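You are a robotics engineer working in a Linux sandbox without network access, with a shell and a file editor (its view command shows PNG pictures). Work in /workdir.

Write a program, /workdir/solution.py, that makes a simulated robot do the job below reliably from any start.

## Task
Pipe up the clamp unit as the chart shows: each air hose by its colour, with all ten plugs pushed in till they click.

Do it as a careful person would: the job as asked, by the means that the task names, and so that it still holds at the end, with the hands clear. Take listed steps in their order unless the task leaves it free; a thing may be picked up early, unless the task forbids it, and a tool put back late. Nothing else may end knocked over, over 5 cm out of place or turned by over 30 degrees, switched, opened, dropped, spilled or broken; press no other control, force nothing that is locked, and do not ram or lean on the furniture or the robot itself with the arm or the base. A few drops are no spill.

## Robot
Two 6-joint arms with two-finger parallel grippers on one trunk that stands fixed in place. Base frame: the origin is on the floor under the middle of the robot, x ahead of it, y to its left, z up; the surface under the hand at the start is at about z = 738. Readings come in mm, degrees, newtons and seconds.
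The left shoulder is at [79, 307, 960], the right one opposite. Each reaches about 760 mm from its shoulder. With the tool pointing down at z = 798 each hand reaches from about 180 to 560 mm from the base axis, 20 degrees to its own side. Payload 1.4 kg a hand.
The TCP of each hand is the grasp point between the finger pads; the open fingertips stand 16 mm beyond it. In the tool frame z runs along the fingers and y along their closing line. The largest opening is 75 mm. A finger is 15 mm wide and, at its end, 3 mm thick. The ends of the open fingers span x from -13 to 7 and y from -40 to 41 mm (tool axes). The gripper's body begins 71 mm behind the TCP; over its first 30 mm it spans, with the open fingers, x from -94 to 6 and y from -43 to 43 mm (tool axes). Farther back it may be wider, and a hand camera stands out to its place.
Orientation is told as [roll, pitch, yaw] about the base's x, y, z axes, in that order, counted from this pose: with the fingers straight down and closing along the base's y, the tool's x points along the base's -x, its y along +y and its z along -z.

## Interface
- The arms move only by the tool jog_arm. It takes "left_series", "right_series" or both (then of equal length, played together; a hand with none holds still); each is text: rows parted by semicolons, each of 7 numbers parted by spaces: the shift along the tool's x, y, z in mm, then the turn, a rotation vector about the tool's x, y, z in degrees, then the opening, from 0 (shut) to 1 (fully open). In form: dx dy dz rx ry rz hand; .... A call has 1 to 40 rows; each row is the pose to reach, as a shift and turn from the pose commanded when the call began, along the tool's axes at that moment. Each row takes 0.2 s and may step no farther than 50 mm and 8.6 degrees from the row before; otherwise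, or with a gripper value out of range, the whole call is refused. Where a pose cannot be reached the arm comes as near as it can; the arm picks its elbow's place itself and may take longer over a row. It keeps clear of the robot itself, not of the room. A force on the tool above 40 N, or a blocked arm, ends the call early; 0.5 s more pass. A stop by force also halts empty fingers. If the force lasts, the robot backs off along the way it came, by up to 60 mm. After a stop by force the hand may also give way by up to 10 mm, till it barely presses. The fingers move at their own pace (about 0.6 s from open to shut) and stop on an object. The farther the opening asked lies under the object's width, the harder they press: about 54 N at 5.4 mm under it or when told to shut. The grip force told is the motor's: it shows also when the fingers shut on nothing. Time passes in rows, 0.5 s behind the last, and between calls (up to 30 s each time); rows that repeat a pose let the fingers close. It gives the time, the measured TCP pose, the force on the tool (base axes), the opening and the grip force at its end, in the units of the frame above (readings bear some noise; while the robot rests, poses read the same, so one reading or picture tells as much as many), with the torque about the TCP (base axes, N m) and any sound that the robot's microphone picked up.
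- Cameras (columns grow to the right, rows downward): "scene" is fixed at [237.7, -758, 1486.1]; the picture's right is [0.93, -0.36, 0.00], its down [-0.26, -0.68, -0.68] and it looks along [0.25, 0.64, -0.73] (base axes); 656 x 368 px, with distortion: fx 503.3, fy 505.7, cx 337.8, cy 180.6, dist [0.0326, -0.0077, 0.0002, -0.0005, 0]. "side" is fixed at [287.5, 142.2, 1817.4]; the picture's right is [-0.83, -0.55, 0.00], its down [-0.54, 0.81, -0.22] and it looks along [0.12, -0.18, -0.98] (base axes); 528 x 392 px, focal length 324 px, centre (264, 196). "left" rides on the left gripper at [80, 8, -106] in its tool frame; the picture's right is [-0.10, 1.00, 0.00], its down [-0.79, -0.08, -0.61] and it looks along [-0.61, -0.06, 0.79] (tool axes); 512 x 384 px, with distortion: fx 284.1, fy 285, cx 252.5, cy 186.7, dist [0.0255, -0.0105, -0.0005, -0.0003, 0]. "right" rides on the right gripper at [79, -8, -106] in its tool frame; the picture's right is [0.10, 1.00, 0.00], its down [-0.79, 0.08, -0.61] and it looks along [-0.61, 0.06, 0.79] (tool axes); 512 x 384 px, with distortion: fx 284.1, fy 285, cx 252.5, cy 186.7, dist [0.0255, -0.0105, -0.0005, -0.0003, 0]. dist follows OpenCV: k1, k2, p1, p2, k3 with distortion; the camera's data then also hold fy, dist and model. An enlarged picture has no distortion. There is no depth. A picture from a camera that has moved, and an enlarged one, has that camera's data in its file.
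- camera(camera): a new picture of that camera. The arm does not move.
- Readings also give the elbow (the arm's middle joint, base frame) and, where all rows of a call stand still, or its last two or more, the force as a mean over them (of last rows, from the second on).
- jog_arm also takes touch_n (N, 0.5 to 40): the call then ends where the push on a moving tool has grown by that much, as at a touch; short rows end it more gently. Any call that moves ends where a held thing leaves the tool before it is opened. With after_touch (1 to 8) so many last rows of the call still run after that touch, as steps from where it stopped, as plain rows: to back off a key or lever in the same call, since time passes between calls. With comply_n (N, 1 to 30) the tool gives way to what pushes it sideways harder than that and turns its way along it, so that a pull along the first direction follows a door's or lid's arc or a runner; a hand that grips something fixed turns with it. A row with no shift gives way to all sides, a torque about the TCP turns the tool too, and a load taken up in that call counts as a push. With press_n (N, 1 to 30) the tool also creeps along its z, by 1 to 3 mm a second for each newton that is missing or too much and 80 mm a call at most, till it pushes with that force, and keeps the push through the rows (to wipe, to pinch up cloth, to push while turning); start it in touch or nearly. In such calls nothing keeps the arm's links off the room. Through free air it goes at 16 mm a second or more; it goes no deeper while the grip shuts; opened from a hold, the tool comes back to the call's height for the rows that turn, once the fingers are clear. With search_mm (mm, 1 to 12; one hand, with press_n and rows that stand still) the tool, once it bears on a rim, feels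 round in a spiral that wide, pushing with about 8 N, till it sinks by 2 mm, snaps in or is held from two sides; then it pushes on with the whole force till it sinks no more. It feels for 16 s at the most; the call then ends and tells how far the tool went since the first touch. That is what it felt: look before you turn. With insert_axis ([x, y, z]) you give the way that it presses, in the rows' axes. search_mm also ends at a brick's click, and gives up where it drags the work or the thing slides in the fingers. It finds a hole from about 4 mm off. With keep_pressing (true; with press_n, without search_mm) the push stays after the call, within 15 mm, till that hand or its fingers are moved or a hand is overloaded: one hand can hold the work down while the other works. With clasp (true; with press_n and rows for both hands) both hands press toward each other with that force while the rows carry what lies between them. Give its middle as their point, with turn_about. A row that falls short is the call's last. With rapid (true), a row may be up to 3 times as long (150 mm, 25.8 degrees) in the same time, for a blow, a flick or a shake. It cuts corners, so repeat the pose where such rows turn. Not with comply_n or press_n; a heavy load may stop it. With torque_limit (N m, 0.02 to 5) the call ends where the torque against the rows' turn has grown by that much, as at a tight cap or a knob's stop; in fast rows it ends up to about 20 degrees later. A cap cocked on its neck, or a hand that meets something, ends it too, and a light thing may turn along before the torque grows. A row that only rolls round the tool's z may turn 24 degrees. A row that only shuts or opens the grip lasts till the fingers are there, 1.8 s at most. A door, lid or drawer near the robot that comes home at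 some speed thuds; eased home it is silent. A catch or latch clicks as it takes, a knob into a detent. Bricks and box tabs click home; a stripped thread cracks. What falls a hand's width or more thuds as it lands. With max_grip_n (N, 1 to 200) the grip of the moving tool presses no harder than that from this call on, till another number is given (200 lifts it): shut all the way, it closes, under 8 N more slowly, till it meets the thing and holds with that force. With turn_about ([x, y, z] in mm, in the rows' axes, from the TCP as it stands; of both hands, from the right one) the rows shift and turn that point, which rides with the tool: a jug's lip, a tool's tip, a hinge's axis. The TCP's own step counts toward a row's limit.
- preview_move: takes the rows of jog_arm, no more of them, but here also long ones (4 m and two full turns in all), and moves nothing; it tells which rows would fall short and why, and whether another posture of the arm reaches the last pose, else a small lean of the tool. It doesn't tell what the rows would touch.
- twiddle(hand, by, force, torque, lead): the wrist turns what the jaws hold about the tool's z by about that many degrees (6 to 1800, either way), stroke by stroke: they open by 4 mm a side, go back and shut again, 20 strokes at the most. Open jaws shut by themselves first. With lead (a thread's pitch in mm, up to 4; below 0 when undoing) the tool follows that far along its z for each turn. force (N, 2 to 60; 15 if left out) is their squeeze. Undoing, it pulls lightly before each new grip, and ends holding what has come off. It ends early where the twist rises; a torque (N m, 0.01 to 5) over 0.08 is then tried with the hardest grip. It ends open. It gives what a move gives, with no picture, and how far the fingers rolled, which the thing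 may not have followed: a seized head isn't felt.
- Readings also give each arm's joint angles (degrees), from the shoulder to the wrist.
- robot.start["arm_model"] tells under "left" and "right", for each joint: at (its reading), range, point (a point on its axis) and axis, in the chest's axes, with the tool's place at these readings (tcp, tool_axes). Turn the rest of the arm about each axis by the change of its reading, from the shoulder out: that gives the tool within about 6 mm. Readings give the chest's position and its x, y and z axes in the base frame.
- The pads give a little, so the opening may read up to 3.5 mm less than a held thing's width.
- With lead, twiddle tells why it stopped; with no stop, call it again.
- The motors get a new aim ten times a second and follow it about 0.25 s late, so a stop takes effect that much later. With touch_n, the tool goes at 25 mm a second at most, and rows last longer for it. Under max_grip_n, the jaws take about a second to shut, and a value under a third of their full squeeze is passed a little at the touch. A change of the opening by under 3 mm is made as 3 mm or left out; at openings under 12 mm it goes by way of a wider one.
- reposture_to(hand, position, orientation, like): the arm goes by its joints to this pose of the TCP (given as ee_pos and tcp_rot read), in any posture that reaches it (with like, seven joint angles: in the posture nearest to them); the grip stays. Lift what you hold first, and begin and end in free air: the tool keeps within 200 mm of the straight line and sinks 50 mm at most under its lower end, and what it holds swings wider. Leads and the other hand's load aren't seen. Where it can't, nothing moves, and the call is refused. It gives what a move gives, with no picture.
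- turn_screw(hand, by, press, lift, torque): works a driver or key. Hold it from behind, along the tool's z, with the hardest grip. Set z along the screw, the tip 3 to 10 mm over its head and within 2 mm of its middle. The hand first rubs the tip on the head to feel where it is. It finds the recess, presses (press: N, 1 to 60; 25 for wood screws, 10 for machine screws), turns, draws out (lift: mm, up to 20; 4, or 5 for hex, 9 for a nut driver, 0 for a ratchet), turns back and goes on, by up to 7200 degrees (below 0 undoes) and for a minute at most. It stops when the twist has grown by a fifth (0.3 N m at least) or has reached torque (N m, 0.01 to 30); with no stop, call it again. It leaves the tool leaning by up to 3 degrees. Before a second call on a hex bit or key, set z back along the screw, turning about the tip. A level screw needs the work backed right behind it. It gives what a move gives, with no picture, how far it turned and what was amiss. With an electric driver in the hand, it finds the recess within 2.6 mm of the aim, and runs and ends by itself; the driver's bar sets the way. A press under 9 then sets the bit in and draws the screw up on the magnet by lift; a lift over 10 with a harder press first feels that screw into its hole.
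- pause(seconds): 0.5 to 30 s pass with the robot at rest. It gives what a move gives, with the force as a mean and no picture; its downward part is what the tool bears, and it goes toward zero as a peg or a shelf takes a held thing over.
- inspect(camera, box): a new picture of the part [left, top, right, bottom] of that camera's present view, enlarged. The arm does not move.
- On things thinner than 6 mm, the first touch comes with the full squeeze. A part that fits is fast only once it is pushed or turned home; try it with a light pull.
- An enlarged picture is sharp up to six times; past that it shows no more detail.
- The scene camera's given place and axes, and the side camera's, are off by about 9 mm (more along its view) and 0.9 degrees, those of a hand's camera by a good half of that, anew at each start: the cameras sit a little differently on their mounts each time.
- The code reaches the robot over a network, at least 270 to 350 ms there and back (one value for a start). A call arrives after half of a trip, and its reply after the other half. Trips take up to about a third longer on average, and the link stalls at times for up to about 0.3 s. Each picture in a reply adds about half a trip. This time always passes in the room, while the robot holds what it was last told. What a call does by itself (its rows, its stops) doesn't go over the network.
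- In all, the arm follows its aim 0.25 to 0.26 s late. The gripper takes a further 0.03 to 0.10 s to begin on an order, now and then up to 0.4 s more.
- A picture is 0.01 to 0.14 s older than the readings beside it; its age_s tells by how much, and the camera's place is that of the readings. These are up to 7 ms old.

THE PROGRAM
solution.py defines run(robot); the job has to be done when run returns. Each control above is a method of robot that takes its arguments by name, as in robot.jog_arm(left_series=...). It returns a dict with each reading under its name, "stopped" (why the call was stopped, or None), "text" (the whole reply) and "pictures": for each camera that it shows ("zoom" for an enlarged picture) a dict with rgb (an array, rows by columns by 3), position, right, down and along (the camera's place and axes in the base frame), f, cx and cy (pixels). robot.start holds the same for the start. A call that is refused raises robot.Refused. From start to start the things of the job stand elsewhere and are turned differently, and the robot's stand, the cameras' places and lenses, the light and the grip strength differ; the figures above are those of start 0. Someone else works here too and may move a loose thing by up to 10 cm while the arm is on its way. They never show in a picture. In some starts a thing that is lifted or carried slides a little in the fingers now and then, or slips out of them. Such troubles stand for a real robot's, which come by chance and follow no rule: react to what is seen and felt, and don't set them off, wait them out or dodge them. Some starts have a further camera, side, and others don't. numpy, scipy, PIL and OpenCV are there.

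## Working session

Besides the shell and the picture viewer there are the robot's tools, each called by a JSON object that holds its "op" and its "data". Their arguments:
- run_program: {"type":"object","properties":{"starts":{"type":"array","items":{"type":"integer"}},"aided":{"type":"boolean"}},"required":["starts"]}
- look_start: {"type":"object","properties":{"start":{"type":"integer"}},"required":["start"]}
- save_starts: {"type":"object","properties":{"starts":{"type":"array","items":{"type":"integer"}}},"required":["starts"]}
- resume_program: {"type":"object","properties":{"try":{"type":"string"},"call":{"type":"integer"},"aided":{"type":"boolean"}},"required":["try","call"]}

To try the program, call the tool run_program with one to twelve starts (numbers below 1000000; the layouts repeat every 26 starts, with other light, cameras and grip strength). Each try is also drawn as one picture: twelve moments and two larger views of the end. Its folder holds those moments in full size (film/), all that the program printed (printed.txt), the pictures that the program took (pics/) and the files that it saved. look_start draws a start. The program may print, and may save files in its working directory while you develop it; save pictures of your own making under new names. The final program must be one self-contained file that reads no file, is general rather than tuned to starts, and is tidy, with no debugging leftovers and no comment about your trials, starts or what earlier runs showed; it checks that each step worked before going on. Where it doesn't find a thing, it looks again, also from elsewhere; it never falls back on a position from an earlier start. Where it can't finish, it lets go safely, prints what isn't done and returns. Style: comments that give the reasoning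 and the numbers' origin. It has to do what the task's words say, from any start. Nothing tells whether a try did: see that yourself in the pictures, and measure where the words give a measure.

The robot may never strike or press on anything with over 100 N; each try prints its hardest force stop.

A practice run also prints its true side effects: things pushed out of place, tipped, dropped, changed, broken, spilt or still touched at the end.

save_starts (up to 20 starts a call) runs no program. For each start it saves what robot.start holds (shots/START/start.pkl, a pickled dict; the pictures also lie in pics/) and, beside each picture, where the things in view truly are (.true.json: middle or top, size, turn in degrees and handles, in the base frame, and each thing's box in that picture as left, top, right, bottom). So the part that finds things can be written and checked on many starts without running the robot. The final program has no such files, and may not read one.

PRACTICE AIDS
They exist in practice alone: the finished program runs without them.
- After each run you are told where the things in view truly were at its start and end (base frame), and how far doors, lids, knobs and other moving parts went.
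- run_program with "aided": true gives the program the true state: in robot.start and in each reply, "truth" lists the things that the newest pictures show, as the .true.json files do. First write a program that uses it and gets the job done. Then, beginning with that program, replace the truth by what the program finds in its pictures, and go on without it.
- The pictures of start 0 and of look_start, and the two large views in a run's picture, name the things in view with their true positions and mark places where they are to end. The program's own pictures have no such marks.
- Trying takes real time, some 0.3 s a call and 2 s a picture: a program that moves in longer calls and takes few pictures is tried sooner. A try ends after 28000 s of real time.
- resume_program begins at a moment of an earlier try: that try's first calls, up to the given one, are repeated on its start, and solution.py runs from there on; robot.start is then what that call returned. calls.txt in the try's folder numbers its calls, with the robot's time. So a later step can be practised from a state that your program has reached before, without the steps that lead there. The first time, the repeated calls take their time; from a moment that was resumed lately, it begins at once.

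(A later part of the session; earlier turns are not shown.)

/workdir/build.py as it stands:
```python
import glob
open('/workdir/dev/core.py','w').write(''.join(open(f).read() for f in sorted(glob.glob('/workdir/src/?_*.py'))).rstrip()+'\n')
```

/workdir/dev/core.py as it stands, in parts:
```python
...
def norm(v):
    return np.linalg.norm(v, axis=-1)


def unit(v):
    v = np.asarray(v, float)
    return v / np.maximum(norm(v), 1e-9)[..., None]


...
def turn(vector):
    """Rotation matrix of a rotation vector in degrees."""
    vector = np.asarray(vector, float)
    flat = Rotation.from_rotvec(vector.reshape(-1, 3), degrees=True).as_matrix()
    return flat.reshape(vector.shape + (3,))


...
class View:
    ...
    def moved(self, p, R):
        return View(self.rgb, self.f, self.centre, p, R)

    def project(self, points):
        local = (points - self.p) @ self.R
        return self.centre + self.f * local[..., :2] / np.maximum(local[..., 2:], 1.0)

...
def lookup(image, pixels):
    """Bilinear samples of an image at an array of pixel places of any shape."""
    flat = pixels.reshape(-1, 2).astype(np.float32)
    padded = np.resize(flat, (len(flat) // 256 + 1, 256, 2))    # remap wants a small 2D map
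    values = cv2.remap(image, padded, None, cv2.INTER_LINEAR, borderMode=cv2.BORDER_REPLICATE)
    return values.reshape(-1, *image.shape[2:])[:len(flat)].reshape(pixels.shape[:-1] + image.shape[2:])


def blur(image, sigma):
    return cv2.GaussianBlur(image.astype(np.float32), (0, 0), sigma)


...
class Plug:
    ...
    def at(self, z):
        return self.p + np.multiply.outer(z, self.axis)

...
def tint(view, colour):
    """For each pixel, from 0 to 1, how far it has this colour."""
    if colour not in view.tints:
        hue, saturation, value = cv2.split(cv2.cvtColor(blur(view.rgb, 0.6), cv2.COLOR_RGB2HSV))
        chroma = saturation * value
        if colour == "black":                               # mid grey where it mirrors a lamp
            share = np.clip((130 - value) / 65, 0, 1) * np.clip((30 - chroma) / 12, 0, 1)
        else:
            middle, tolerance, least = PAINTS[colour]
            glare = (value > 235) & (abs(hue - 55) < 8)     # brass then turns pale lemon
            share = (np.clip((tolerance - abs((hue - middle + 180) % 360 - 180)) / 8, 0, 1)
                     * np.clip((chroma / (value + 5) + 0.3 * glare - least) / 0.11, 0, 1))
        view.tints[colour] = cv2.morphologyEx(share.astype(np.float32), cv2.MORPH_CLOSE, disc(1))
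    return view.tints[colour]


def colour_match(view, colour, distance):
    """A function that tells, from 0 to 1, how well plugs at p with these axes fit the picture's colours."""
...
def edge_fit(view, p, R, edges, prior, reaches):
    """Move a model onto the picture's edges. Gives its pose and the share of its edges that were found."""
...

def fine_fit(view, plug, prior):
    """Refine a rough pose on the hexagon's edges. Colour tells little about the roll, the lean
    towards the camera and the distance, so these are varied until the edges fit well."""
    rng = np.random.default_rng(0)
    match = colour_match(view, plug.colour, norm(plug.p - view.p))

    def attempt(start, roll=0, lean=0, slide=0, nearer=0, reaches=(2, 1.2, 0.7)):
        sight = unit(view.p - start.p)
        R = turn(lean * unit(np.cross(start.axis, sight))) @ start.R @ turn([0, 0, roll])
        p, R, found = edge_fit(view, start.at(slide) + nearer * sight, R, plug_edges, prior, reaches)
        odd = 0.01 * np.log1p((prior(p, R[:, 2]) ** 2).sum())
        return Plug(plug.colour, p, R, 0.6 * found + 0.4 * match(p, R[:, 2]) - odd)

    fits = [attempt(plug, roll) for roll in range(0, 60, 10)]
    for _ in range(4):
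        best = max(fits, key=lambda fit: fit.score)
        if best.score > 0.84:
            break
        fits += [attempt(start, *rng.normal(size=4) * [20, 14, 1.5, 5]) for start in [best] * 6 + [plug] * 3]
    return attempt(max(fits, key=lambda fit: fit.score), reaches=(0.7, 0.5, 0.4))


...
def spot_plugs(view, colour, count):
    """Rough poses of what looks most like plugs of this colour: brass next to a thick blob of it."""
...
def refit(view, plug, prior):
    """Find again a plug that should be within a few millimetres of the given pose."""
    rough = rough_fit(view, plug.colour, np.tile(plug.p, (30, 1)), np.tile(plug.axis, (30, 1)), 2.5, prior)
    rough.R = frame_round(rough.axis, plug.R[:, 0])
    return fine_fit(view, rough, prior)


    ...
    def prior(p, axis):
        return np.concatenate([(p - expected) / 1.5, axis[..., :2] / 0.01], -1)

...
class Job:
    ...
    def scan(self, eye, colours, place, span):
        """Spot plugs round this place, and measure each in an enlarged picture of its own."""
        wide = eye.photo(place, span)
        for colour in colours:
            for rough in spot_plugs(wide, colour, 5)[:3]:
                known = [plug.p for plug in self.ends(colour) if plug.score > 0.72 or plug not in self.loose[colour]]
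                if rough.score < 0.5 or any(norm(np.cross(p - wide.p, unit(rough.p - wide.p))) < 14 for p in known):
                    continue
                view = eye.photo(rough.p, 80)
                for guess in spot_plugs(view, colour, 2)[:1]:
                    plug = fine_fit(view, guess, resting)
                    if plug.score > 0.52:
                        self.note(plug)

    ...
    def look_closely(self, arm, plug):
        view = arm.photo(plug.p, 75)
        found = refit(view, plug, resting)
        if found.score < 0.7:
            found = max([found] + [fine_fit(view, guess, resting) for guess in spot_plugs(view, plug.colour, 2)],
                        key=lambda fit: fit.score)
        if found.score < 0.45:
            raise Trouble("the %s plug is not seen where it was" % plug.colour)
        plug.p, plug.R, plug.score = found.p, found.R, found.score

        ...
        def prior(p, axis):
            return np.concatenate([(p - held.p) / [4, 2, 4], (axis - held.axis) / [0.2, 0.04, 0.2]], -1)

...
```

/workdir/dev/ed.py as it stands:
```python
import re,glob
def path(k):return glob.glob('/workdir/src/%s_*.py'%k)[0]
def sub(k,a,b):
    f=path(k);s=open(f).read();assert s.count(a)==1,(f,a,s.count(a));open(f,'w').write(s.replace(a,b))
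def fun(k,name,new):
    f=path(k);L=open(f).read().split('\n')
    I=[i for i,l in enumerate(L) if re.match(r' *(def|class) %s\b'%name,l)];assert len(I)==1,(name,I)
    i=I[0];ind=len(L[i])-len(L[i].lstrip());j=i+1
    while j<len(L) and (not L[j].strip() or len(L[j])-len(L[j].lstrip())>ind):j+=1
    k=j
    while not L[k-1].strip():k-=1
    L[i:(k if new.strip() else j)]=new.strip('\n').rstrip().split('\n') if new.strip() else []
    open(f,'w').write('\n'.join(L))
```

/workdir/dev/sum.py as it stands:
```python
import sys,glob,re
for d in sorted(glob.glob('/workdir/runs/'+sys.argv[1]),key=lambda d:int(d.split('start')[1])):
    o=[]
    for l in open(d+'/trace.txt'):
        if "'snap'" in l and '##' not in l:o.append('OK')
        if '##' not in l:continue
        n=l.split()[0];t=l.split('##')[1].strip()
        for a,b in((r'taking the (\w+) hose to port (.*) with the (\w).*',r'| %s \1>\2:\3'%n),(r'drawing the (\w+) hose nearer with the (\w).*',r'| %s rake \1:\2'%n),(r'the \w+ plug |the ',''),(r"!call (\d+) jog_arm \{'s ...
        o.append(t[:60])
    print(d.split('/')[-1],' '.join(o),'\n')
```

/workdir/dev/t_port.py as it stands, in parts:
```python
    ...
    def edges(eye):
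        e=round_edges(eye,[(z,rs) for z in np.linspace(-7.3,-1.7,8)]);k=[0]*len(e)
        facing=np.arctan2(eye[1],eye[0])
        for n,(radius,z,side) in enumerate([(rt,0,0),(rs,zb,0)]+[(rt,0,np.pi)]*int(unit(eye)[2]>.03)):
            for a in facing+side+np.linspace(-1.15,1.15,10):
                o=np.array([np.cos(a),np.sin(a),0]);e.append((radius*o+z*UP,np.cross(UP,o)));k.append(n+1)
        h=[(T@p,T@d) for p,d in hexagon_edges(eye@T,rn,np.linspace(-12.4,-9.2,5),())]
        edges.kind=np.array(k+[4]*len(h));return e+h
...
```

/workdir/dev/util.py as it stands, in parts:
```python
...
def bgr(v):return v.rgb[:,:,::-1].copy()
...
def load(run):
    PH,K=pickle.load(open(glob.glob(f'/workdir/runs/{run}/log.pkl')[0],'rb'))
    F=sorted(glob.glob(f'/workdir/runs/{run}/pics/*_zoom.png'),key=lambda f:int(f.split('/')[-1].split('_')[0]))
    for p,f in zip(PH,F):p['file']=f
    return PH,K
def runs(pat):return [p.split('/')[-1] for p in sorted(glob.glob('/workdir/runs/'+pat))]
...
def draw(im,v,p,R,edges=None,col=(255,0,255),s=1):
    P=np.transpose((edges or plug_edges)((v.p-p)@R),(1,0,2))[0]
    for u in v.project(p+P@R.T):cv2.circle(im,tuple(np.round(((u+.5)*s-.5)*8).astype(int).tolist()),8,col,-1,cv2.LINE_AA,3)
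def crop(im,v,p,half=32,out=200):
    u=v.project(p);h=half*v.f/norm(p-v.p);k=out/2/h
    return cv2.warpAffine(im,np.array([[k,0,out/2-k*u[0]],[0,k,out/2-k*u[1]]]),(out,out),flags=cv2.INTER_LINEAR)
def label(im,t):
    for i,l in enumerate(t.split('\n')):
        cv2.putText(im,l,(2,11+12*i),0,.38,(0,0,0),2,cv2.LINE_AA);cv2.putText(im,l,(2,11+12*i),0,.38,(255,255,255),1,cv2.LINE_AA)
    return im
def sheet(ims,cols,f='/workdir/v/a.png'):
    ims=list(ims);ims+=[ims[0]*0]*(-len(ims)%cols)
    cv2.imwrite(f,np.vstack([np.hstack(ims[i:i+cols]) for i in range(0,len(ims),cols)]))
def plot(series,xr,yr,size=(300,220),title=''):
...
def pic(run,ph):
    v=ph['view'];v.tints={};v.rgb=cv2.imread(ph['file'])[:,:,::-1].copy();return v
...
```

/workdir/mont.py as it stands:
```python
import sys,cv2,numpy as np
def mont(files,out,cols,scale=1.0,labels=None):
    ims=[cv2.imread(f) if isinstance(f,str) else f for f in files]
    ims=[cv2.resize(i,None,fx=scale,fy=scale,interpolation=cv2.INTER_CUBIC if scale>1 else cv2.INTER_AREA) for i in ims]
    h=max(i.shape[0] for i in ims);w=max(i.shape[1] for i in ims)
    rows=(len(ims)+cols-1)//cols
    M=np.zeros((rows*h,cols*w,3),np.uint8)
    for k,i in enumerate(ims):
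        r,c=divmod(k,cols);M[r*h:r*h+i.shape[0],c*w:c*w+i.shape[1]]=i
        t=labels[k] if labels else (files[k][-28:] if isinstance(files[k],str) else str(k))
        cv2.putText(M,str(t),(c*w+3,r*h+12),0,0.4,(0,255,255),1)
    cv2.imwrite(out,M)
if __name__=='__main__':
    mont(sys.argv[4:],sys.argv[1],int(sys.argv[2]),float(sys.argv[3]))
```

View /workdir/v/a.png

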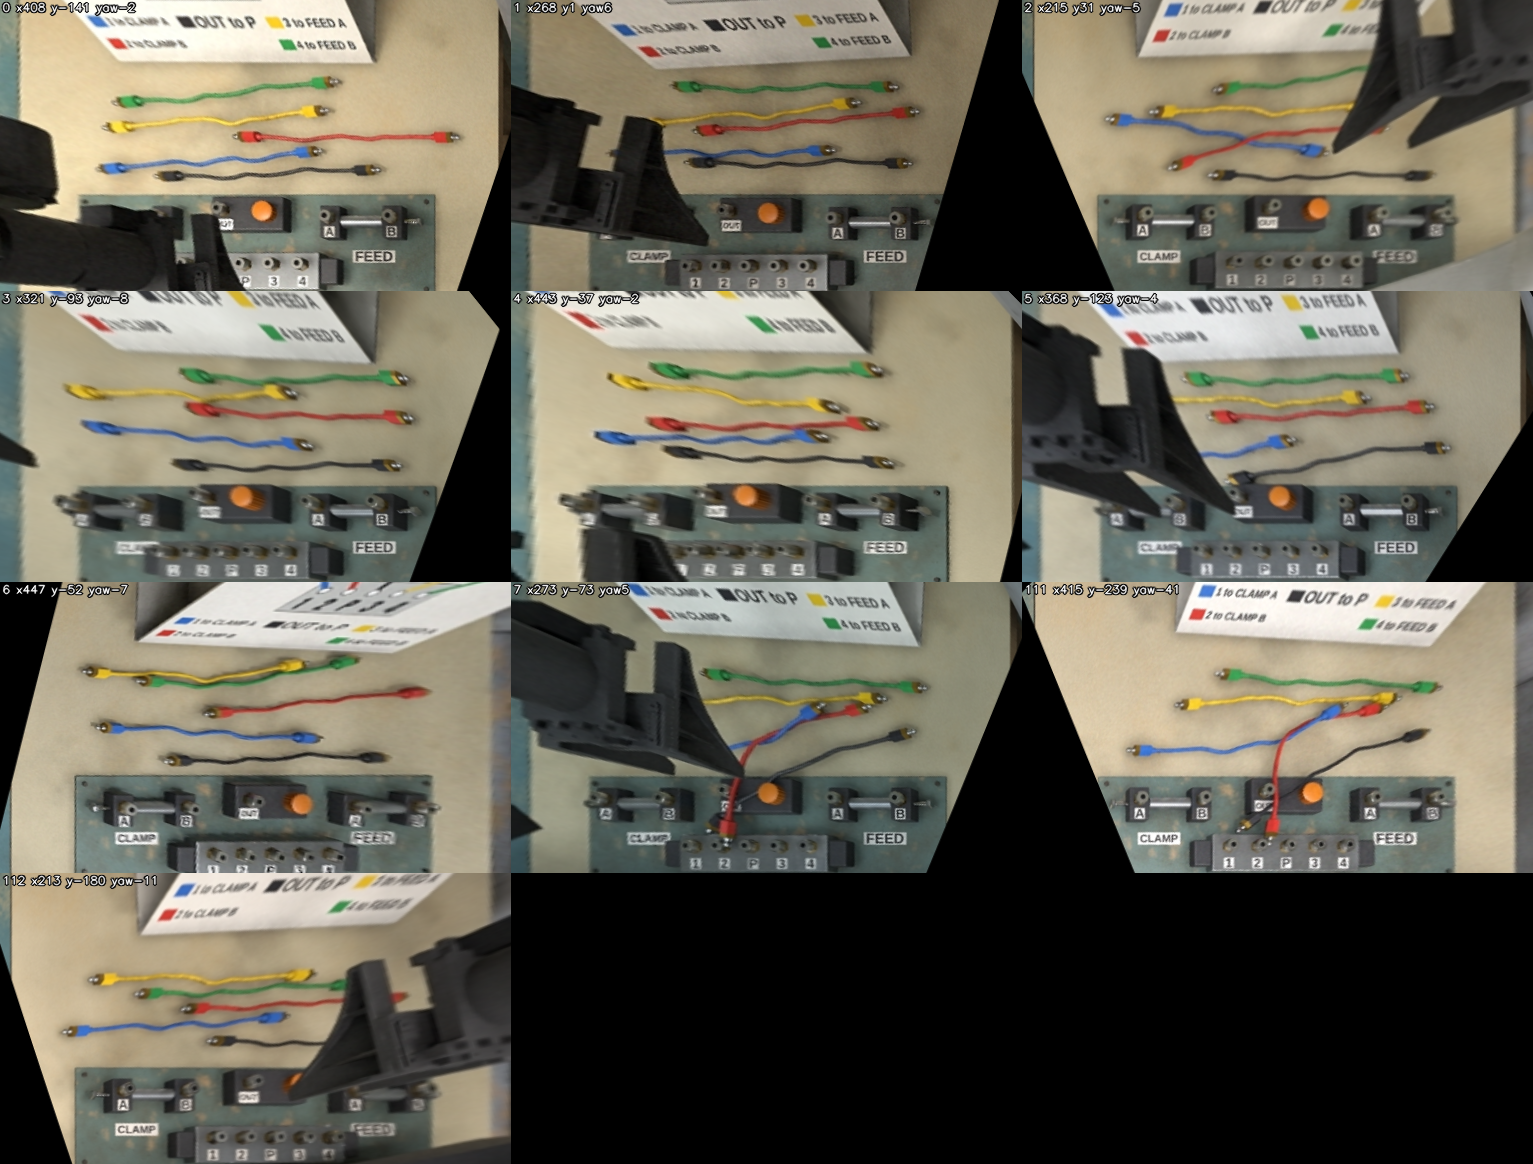

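```bash
cd /workdir/dev; python3 sum.py '030_*' | cut -c1-1300
```

```text
030_start0 | 69 black>P:r OK | 142 black>OUT:l OK | 192 red>2:r OK | 245 red>CB:l OK | 286 blue>1:r OK | 340 blue>CA:l OK | 385 yellow>3:r OK | 436 yellow>FA:r OK | 475 rake green:r | 492 green>4:r OK | 538 green>FB:r OK all ten plugs have clicked in 

030_start2 !call 23 jog_arm {'left hand out of reach, approached as far left arm was stopped on its way not done: black into OUT, black into P, red into CB, red int 

030_start3 | 87 red>2:r OK | 162 red>CB:l OK | 237 black>P:r OK | 297 black>OUT:l OK | 343 blue>1:r OK | 387 blue>CA:l OK | 428 rake yellow:r | 452 yellow>3:r OK | 498 yellow>FA:r OK | 538 green>4:r OK | 581 green>FB:r OK all ten plugs have clicked in 

030_start7 | 92 blue>1:l OK | 159 blue>CA:r cannot be set in as it is held | 245 blue>CA:l cannot be set in as it is held | 308 blue>CA:r cannot be set in as it is held | 352 blue>CA:r STOP361(force on tool passed i) something keeps from port CA something keeps from port CA !call 427 jog_arm {'stopped': "stopped in row 22 (right hand right arm was stopped on its way | 479 yellow>3:l OK | 571 yellow>FA:r cannot be set in as it is held | 623 yellow>FA:r OK | 694 blue>CA:r fingers do not get round blue plug | 774 blue>CA:l fingers do not get round blue plug | 861 green>4:r TIME UP 

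030_start8 !call 21 jog_arm {'right hand out of reach, approached as fa right arm was stopped on its way not done: black into OUT, black into P, red into CB, red int 

030_start12 | 72 rake black:l | 93 black>P:r cannot be taken as it lies | 115 black>P:l is not seen where it was | 143 rake yellow:l | 177 rake yellow:l | 199 yellow>3:l OK | 268 yellow>FA:l OK | 332 rake green:l | 354 rake green:l | 378 green>4:l fingers do not get round green plug | 413 green>4:l fingers do not get round green plug | 448 rake red:r | 471 rake green:l | 493 red>2:r fingers do not get round red plug | 528 rake red:r | 578 rake green:r | 626 green>4:l OK | 726 green>FB:r OK | 796 blue>1:l OK | 875 blue>CA:l OK | 950 rake red:l | 997 red>2:r TIME UP 

030_start14 | 68 black>P:l is not seen where it was | 93 yellow>3:l OK | 171 yellow>FA:r OK | 229 rake green:l | 283 green>4:l OK | 366 green>FB:r OK | 457 black>P:l is not seen where it was | 492 blue>1:l OK | 569 blue>CA:l fingers do not get round blue plug | 616 blue>CA:l fingers do not get round blue plug | 690 red>2:l OK | 790 blue>CA:l cannot be taken as it lies | 839 red>CB:l fingers do not get round red plug | 874 blue>CA:l fingers do not get round blue plug | 904 blue>CA:l TIME UP 

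030_start17 | 75 black>P:r OK | 128 red>2:r fingers do not hold red plug: they are 0.0 mm apart | 166 black>OUT:l OK | 215 red>2:r OK | 270 red>CB:l OK | 309 rake blue:r | 327 blue>1:r OK | 376 blue>CA:l OK | 413 rake yellow:r | 430 rake yellow:l | 450 rake green:r | 471 rake green:r no plug is found within reach no plug is found within reach not done: yellow into FA, yellow into 3, green into FB, gree 

030_start20 | 68 black>P:r fingers do not get round black plug | 105 rake yellow:r | 127 yellow>3:l fingers do not hold yellow plug: they are 0.0 mm apart | 170 black>P:r fingers do not get round black plug | 207 rake red:r | 244 rake yellow:l | 274 rake yellow:l | 304 rake red:r | 333 rake red:l | 358 rake green:r | 389 rake yellow:r | 411 green>4:r OK | 486 green>FB:r OK | 541 red>2:r fingers do not hold red plug: they are 0.0 mm apart | 578 rake red:r | 602 rake blue:l | 621 red>2:r fingers do not hold red plug: they are 0.0 mm apart | 651 red>2:r fingers do not get round red plug | 686 rake yellow:r | 711 red>2:r fingers do not hold red plug: they are 0.0 mm apart | 748 yellow>3:l fingers do not hold yellow plug: they are 0.0 mm apart | 786 blue>1:l fingers do not get round blue plug | 821 yellow>3:l OK | 892 yellow>FA:r cannot be set in as it is held | 944 yellow>FA:r OK not done: black into OUT, black into P, red into CB, red int TIME UP 

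030_start24 | 139 red>2:r OK | 223 red>CB:l fingers do not get round red plug | 303 red>CB:r fingers do not get round red plug | 368 red>CB:r fingers do not get round red plug | 429 red>CB:l OK | 511 blue>1:l OK | 602 blue>CA:l cannot be set in as it is held | 662 blue>CA:l fingers do not get round blue plug | 713 blue>CA:l cannot be set in as it is held | 748 blue>CA:l cannot be set in as it is held | 788 black>P:l is not seen where it was | 807 rake yellow:r | 825 black>P:l fingers do not get round black plug | 859 rake yellow:r | 877 rake yellow:r | 895 rake yellow:l not done: black into OUT, black into P, blue into CA, yellow TIME UP 

030_start102 | 80 red>2:r OK | 136 red>CB:r fingers do not get round red plug | 168 green>4:r OK | 241 green>FB:r OK | 284 yellow>3:r OK | 347 blue>1:r OK | 407 blue>CA:r cannot be set in as it is held | 449 blue>CA:r fingers do not get round blue plug | 493 red>CB:r fingers do not get round red plug | 531 red>CB:r fingers do not get round red plug | 574 red>CB:r fingers do not get round red plug | 612 red>CB:r fingers do not get round red plug | 650 red>CB:r fingers do not get round red plug | 688 red>CB:r fingers do not get round red plug | 731 red>CB:r fingers do not get round red plug | 769 red>CB:r cannot be taken as it lies | 796 red>CB:r fingers do not get round red plug | 839 red>CB:r cannot be taken as it lies not done: black into OUT, black into P, red into CB, blue in 

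030_start119 | 65 yellow>3:l OK | 140 yellow>FA:l cannot be taken as it lies | 183 yellow>FA:l cannot be taken as it lies | 203 yellow>FA:l OK | 248 red>2:l OK | 296 red>CB:l OK | 342 blue>1:l OK | 399 blue>CA:l OK | 456 green>4:l OK | 502 green>FB:l something keeps from port FB something keeps from port FB has turned too far in fingers does not go into port FB | 568 green>FB:l something keeps from port FB something keeps from port FB something keeps from port FB does not go into port FB | 643 green>FB:l something keeps from port FB something keeps from port FB TIME UP 
```

```bash
cd /workdir/dev; cat > t_black.py <<'E'
from util import *
ims=[];items=[]
for run in runs('030_*'):
    PH,K=load(run);n=0
    for i,p in enumerate(PH):
        f=[x for x in p['fits'] if x[6]=='black']
        if f and p['tag'].startswith(('look_closely','check_hold','survey','<genexpr>')) and max(x[5] for x in f)<0.66:
            items.append((run,i,p['side'],p['tag'][:12],round(max(x[5] for x in f),2)))
            if n<4 and (p['side'] in('left','right') or n<1):
                n+=1;v=pic(run,p);x=max(f,key=lambda x:x[5]);v=v.moved(x[1],x[2]);im=bgr(v)
                a=label(crop(im,v,x[3],34,190),'%s #%d %.2f'%(run[9:],i,x[5]));t=(np.dstack([tint(v,'black'),tint(v,'brass'),tint(v,'brass')])*255).astype(np.uint8);draw(t,v,x[3],x[4])
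                ims+=[a,crop(t,v,x[3],34,190)]
print(len(items),[(a[9:],b,c[:2],e) for a,b,c,d,e in items]);sheet(ims[:40],8)
E
python3 t_black.py
```

```text
227 [('0', 50, 'ri', np.float64(0.65)), ('0', 51, 'ri', np.float64(0.63)), ('0', 52, 'ri', np.float64(0.61)), ('0', 53, 'ri', np.float64(0.61)), ('0', 54, 'ri', np.float64(0.62)), ('0', 55, 'ri', np.float64(0.59)), ('0', 56, 'ri', np.float64(0.61)), ('0', 57, 'ri', np.float64(0.65)), ('0', 58, 'sc', np.float64(0.31)), ('0', 59, 'si', np.float64(0.56)), ('0', 94, 'le', np.float64(0.57)), ('0', 95, 'le', np.float64(0.63)), ('0', 97, 'le', np.float64(0.64)), ('0', 98, 'le', np.float64(0.59)), ('0', 99, 'le', np.float64(0.61)), ('0', 100, 'le', np.float64(0.6)), ('0', 101, 'le', np.float64(0.62)), ('0', 102, 'le', np.float64(0.62)), ('0', 103, 'le', np.float64(0.6)), ('102', 30, 'si', np.float64(0.47)), ('102', 31, 'si', np.float64(0.28)), ('102', 212, 'si', np.float64(0.21)), ('102', 213, 'si', np.float64(0.04)), ('102', 243, 'si', np.float64(0.46)), ('102', 244, 'si', np.float64(0.28)), ('102', 276, 'si', np.float64(0.44)), ('102', 277, 'si', np.float64(0.33)), ('102', 309, 'si', np.float64(0.3)), ('102', 335, 'si', np.float64(0.31)), ('102', 366, 'si', np.float64(0.3)), ('102', 392, 'si', np.float64(0.25)), ('102', 418, 'si', np.float64(0.28)), ('102', 444, 'si', np.float64(0.28)), ('102', 475, 'si', np.float64(0.25)), ('102', 493, 'si', np.float64(0.24)), ('102', 523, 'si', np.float64(0.26)), ('12', 45, 'sc', np.float64(0.32)), ('12', 62, 'sc', np.float64(0.22)), ('12', 80, 'le', np.float64(0.56)), ('12', 81, 'le', np.float64(0.43)), ('12', 82, 'sc', np.float64(0.54)), ('12', 99, 'sc', np.float64(0.53)), ('12', 128, 'sc', np.float64(0.54)), ('12', 165, 'sc', np.float64(0.56)), ('12', 205, 'sc', np.float64(0.56)),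 ('12', 219, 'sc', np.float64(0.56)), ('12', 236, 'sc', np.float64(0.56)), ('12', 264, 'sc', np.float64(0.55)), ('12', 287, 'sc', np.float64(0.54)), ('12', 301, 'sc', np.float64(0.33)), ('12', 319, 'sc', np.float64(0.55)), ('12', 345, 'sc', np.float64(0.22)), ('12', 359, 'sc', np.float64(0.03)), ('12', 360, 'si', np.float64(0.02)), ('12', 405, 'sc', np.float64(0.02)), ('12', 406, 'si', np.float64(0.02)), ('12', 468, 'sc', np.float64(0.19)), ('12', 469, 'si', np.float64(0.14)), ('12', 524, 'sc', np.float64(0.03)), ('12', 525, 'si', np.float64(0.13)), ('12', 576, 'sc', np.float64(0.3)), ('12', 577, 'si', np.float64(0.61)), ('12', 578, 'sc', np.float64(0.24)), ('12', 579, 'si', np.float64(0.13)), ('12', 631, 'sc', np.float64(0.38)), ('12', 632, 'si', np.float64(0.64)), ('12', 633, 'sc', np.float64(0.14)), ('12', 634, 'si', np.float64(0.12)), ('12', 669, 'sc', np.float64(0.43)), ('12', 670, 'si', np.float64(0.64)), ('12', 671, 'sc', np.float64(0.07)), ('12', 672, 'si', np.float64(0.25)), ('14', 41, 'le', np.float64(0.61)), ('14', 42, 'le', np.float64(0.57)), ('14', 43, 'le', np.float64(0.6)), ('14', 45, 'le', np.float64(0.29)), ('14', 47, 'sc', np.float64(0.65)), ('14', 78, 'sc', np.float64(0.62)), ('14', 80, 'sc', np.float64(0.65)), ('14', 119, 'sc', np.float64(0.64)), ('14', 139, 'sc', np.float64(0.11)), ('14', 140, 'si', np.float64(0.04)), ('14', 141, 'sc', np.float64(0.63)), ('14', 142, 'si', np.float64(0.66)), ('14', 201, 'sc', np.float64(0.64)), ('14', 202, 'si', np.float64(0.66)), ('14', 203, 'sc', np.float64(0.37)), ('14', 204, 'si', np.float64(0.38)), ('14', 262, 'sc', np.float64(0.63)), ('14', 263, 'si', np.float64(0.65)), ('14', 264, 'sc', np.float64(0.13)), ('14', 265, 'si', np.float64(0.34)), ('14', 309, 'le', np.float64(0.32)), ('14', 311, 'sc', np.float64(0.62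)), ('14', 312, 'si', np.float64(0.66)), ('14', 360, 'sc', np.float64(0.63)), ('14', 393, 'sc', np.float64(0.64)), ('14', 394, 'si', np.float64(0.62)), ('14', 441, 'sc', np.float64(0.28)), ('14', 442, 'si', np.float64(0.39)), ('14', 443, 'sc', np.float64(0.63)), ('14', 444, 'si', np.float64(0.66)), ('14', 510, 'sc', np.float64(0.62)), ('14', 512, 'sc', np.float64(0.16)), ('14', 513, 'si', np.float64(0.37)), ('14', 558, 'sc', np.float64(0.62)), ('14', 560, 'sc', np.float64(0.17)), ('14', 561, 'si', np.float64(0.24)), ('14', 610, 'sc', np.float64(0.61)), ('14', 612, 'sc', np.float64(0.66)), ('14', 633, 'sc', np.float64(0.61)), ('17', 52, 'ri', np.float64(0.53)), ('17', 53, 'ri', np.float64(0.57)), ('17', 55, 'ri', np.float64(0.53)), ('17', 56, 'ri', np.float64(0.51)), ('17', 57, 'ri', np.float64(0.52)), ('17', 58, 'ri', np.float64(0.51)), ('17', 59, 'ri', np.float64(0.51)), ('17', 60, 'sc', np.float64(0.1)), ('17', 61, 'si', np.float64(0.21)), ('17', 85, 'sc', np.float64(0.35)), ('17', 86, 'si', np.float64(0.43)), ('17', 113, 'le', np.float64(0.63)), ('17', 115, 'le', np.float64(0.65)), ('17', 116, 'le', np.float64(0.63)), ('17', 117, 'le', np.float64(0.64)), ('17', 118, 'le', np.float64(0.63)), ('17', 119, 'le', np.float64(0.63)), ('17', 120, 'le', np.float64(0.63)), ('17', 121, 'le', np.float64(0.63)), ('20', 51, 'sc', np.float64(0.59)), ('20', 67, 'sc', np.float64(0.58)), ('20', 93, 'sc', np.float64(0.58)), ('20', 123, 'sc', np.float64(0.58)), ('20', 139, 'sc', np.float64(0.52)), ('20', 171, 'sc', np.float64(0.53)), ('20', 196, 'sc', np.float64(0.54)), ('20', 198, 'sc', np.float64(0.28)), ('20', 199, 'si', np.float64(0.21)), ('20', 221, 'sc', np.float64(0.52)), ('20', 245, 'sc', np.float64(0.52)), ('20', 265, 'sc', np.float64(0.55)), ('20', 291, 'sc', np.float64(0.55)),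 ('20', 324, 'sc', np.float64(0.58)), ('20', 372, 'sc', np.float64(0.59)), ('20', 395, 'sc', np.float64(0.55)), ('20', 410, 'sc', np.float64(0.54)), ('20', 429, 'sc', np.float64(0.55)), ('20', 431, 'sc', np.float64(0.65)), ('20', 449, 'sc', np.float64(0.53)), ('20', 472, 'sc', np.float64(0.53)), ('20', 486, 'sc', np.float64(0.58)), ('20', 512, 'sc', np.float64(0.57)), ('20', 541, 'sc', np.float64(0.55)), ('20', 568, 'sc', np.float64(0.54)), ('20', 598, 'sc', np.float64(0.55)), ('20', 628, 'sc', np.float64(0.56)), ('24', 67, 'sc', np.float64(0.31)), ('24', 68, 'si', np.float64(0.15)), ('24', 69, 'sc', np.float64(0.29)), ('24', 70, 'si', np.float64(0.3)), ('24', 103, 'sc', np.float64(0.34)), ('24', 104, 'si', np.float64(0.16)), ('24', 161, 'sc', np.float64(0.32)), ('24', 162, 'si', np.float64(0.11)), ('24', 163, 'sc', np.float64(0.34)), ('24', 164, 'si', np.float64(0.17)), ('24', 229, 'sc', np.float64(0.4)), ('24', 230, 'si', np.float64(0.04)), ('24', 231, 'sc', np.float64(0.22)), ('24', 232, 'si', np.float64(0.02)), ('24', 282, 'sc', np.float64(0.06)), ('24', 283, 'si', np.float64(0.04)), ('24', 284, 'sc', np.float64(0.32)), ('24', 285, 'si', np.float64(0.03)), ('24', 336, 'sc', np.float64(0.53)), ('24', 337, 'si', np.float64(0.39)), ('24', 338, 'sc', np.float64(0.37)), ('24', 339, 'si', np.float64(0.03)), ('24', 395, 'sc', np.float64(0.23)), ('24', 396, 'si', np.float64(0.36)), ('24', 397, 'sc', np.float64(0.36)), ('24', 398, 'si', np.float64(0.43)), ('24', 448, 'sc', np.float64(0.04)), ('24', 449, 'si', np.float64(0.13)), ('24', 450, 'sc', np.float64(0.29)), ('24', 451, 'si', np.float64(0.23)), ('24', 500, 'sc', np.float64(0.19)), ('24', 501, 'si', np.float64(0.08)), ('24', 502, 'sc', np.float64(0.3)), ('24', 503, 'si', np.float64(0.24)), ('24', 536, 'sc', np.float64(0.36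)), ('24', 557, 'sc', np.float64(0.24)), ('24', 576, 'le', np.float64(0.29)), ('24', 578, 'sc', np.float64(0.22)), ('24', 591, 'sc', np.float64(0.26)), ('24', 612, 'sc', np.float64(0.37)), ('24', 625, 'sc', np.float64(0.28)), ('24', 638, 'sc', np.float64(0.27)), ('24', 651, 'sc', np.float64(0.32)), ('3', 75, 'sc', np.float64(0.23)), ('3', 76, 'si', np.float64(0.53)), ('3', 127, 'sc', np.float64(0.27)), ('3', 128, 'si', np.float64(0.25)), ('3', 182, 'sc', np.float64(0.29)), ('3', 183, 'si', np.float64(0.39)), ('3', 203, 'le', np.float64(0.61)), ('3', 204, 'le', np.float64(0.61)), ('3', 206, 'le', np.float64(0.64)), ('3', 207, 'le', np.float64(0.6)), ('3', 208, 'le', np.float64(0.62)), ('3', 209, 'le', np.float64(0.6)), ('3', 210, 'le', np.float64(0.58)), ('3', 211, 'le', np.float64(0.6)), ('7', 38, 'sc', np.float64(0.23)), ('7', 39, 'sc', np.float64(0.34)), ('7', 71, 'sc', np.float64(0.23)), ('7', 107, 'sc', np.float64(0.19)), ('7', 165, 'sc', np.float64(0.54)), ('7', 208, 'sc', np.float64(0.47)), ('7', 267, 'sc', np.float64(0.27)), ('7', 268, 'sc', np.float64(0.5)), ('7', 316, 'sc', np.float64(0.39)), ('7', 368, 'sc', np.float64(0.28)), ('7', 408, 'sc', np.float64(0.3)), ('7', 455, 'sc', np.float64(0.33)), ('7', 517, 'sc', np.float64(0.28))]
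```

View /workdir/v/a.png

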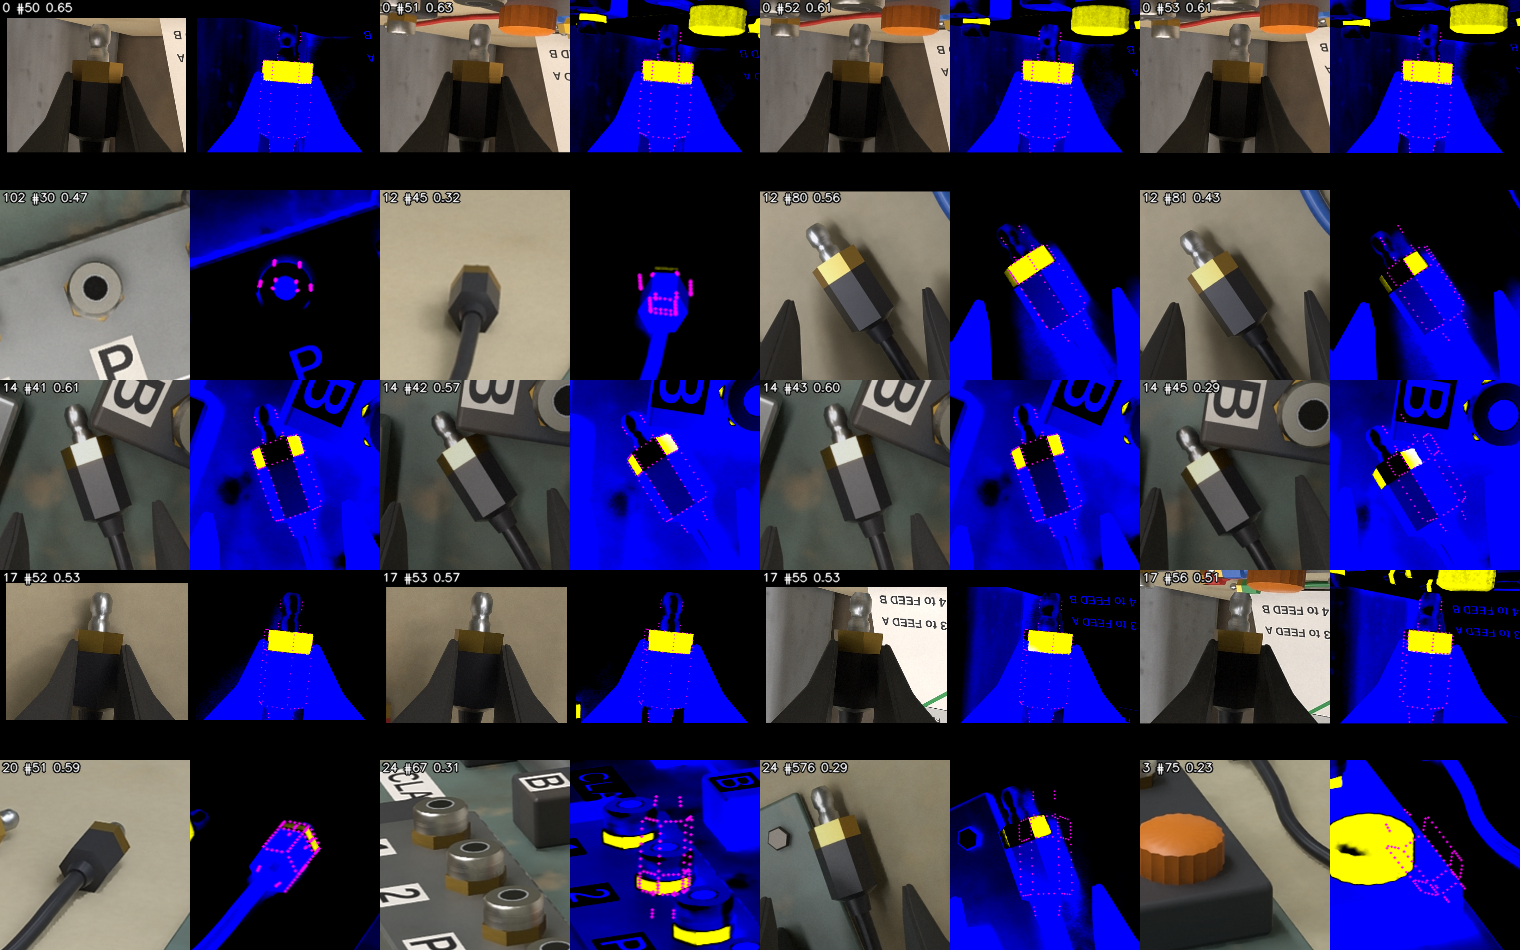

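```bash
cd /workdir/dev; cat > t_px.py <<'E'
from util import *
# pixel statistics on facets of well-fitted plugs
S={'body':[],'collar':[],'round':[]}
for run in runs('030_*'):
    PH,K=load(run);n={}
    for i,p in enumerate(PH):
        if not p['fits'] or not p['tag'].startswith(('look_closely','survey','<genexpr>','scan')):continue
        x=max(p['fits'],key=lambda x:x[5]);key=(p['side'],x[6],tuple((x[3]/20).round()))
        if x[5]<(0.55 if x[6]=='black' else .7) or key in n or x[6]=='yellow':continue
        n[key]=1;v=pic(run,p).moved(x[1],x[2]);hsv=cv2.cvtColor(blur(v.rgb,1.2),cv2.COLOR_RGB2HSV)
        for a in np.radians(np.arange(30,360,60)):
            nrm=x[4]@[np.cos(a),np.sin(a),0]
            if nrm@unit(v.p-x[3])>.35:
                S['collar'].append(lookup(hsv,v.project(x[3]+7.8*nrm-8.5*x[4][:,2])[None])[0])
                if x[6]=='black':S['body'].append(lookup(hsv,v.project(x[3]+7.8*nrm+4*x[4][:,2])[None])[0])
        y=unit(np.cross(x[4][:,2],v.p-x[3]))
        if x[3][0]>130:
            for s in(-12,12):S['round'].append(lookup(hsv,v.project(x[3]+s*y)[None])[0])
S={k:np.array(v) for k,v in S.items()};pickle.dump(S,open('px.pkl','wb'))
C={'round':(0,160,0),'collar':(0,0,255),'body':(0,0,0)}
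sheet([plot([(S[k][:,2],S[k][:,1]*S[k][:,2],C[k],0) for k in C],(0,260),(0,200),(620,420),'value/chroma'),plot([(S[k][:,2],S[k][:,0],C[k],0) for k in C],(0,260),(0,100),(620,420),'value/hue')],2)
E
python3 t_px.py
```

```text
(no output)
```

View /workdir/v/a.png

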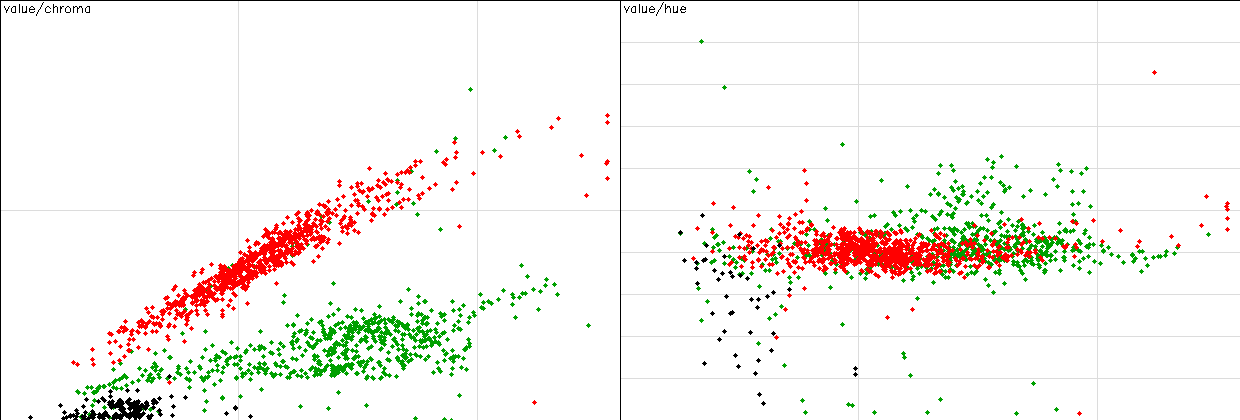

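```bash
cd /workdir/dev; cp core.py core_old.py; python3 - <<'E'
from ed import *
sub('d',"share = np.clip((130 - value) / 65, 0, 1) * np.clip((30 - chroma) / 12, 0, 1)","share = np.clip((150 - value) / 65, 0, 1) * np.clip((22 - chroma) / 10, 0, 1)")
fun('d','fine_fit','''
def fine_fit(view, guesses, prior):
    """Refine rough poses on the hexagon's edges. Colour tells little about the roll, the lean towards the
    camera and the distance, and a glaring facet draws it aside: so these are varied until the edges fit well."""
    rng, colour = np.random.default_rng(0), guesses[0].colour
    match = colour_match(view, colour, norm(guesses[0].p - view.p))

    def attempt(start, roll=0, aside=0, lean=0, slide=0, nearer=0, reaches=(2, 1.2, 0.7)):
        sight = unit(view.p - start.p)
        across = unit(np.cross(start.axis, sight))
        p, R, found = edge_fit(view, start.at(slide) + nearer * sight + aside * across,
                               turn(lean * across) @ start.R @ turn([0, 0, roll]), plug_edges, prior, reaches)
        odd = 0.01 * np.log1p((prior(p, R[:, 2]) ** 2).sum())
        # Shadows and fingers pass for black as well, so that a black plug never matches as well as the others.
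        return Plug(colour, p, R, 0.6 * found + 0.4 * match(p, R[:, 2]) - odd + 0.06 * (colour == "black"))

    fits = [attempt(guess, roll) for guess in guesses for roll in range(0, 60, 10)]
    if max(fit.score for fit in fits) < 0.7:
        fits += [attempt(guesses[0], roll, aside) for roll in (0, 20, 40) for aside in (-6, -3, 3, 6)]
    for _ in range(4):
        best = max(fits, key=lambda fit: fit.score)
        if best.score > 0.84:
            break
        fits += [attempt(start, *rng.normal(size=5) * [20, 1, 14, 1.5, 5]) for start in 6 * [best] + 3 * guesses[:1]]
    return attempt(max(fits, key=lambda fit: fit.score), reaches=(0.7, 0.5, 0.4))
''')
sub('d',"return fine_fit(view, rough, prior)","return fine_fit(view, [rough, plug], prior)")
sub('h',"plug = fine_fit(view, guess, resting)","plug = fine_fit(view, [guess], resting)")
sub('h',"[fine_fit(view, guess, resting) for","[fine_fit(view, [guess], resting) for")
E
cd ..; python3 build.py; cd dev; cat > t_fit2.py <<'E'
from util import *
import core_old as O
rows=[];ims=[]
for run in runs('030_*'):
    PH,K=load(run);n={}
    for i,p in enumerate(PH):
        if not p['fits'] or not p['tag'].startswith(('look_closely','survey','<genexpr>','scan')):continue
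        x=max(p['fits'],key=lambda x:x[5]);key=(p['side'],x[6],tuple((x[3]/20).round()),x[5]<.5)
        if key in n or x[5]>(.99 if x[6]=='black' else .7) or x[5]<.2:continue
        n[key]=1;v=pic(run,p).moved(x[1],x[2]);t=time.time()
        f=max([fine_fit(v,[g],resting) for g in spot_plugs(v,x[6],2)[:1]]+[refit(v,Plug(x[6],x[3],x[4]),resting)],key=lambda f:f.score)
        rows.append((run,i,x[6],x[5],f.score,f.p,f.R));p['view'].rgb=None
pickle.dump(rows,open('fit2.pkl','wb'));print(len(rows))
E
time python3 t_fit2.py; cat > t_fit3.py <<'E'
from util import *
rows=[r for r in pickle.load(open('fit2.pkl','rb')) if float(sys.argv[1])<r[4]<float(sys.argv[2])];print(len(rows));rows.sort(key=lambda r:-r[4]);ims=[];L={}
for run,i,c,a,b,p,R in [rows[int(k)] for k in np.linspace(0,len(rows)-1,min(55,len(rows)))]:
    if run not in L:L[run]=load(run)[0]
    ph=L[run][i];v=pic(run,ph);im=bgr(v);draw(im,v,p,R);ims.append(label(crop(im,v,p,34,140),'%s#%d %s\n%.2f>%.2f'%(run[9:],i,c[:3],a,b)))
sheet(ims,11)
E
python3 t_fit3.py .42 .7
```

```text
568
330
real	6m46.616s
user	6m31.611s
sys	0m7.764s
```

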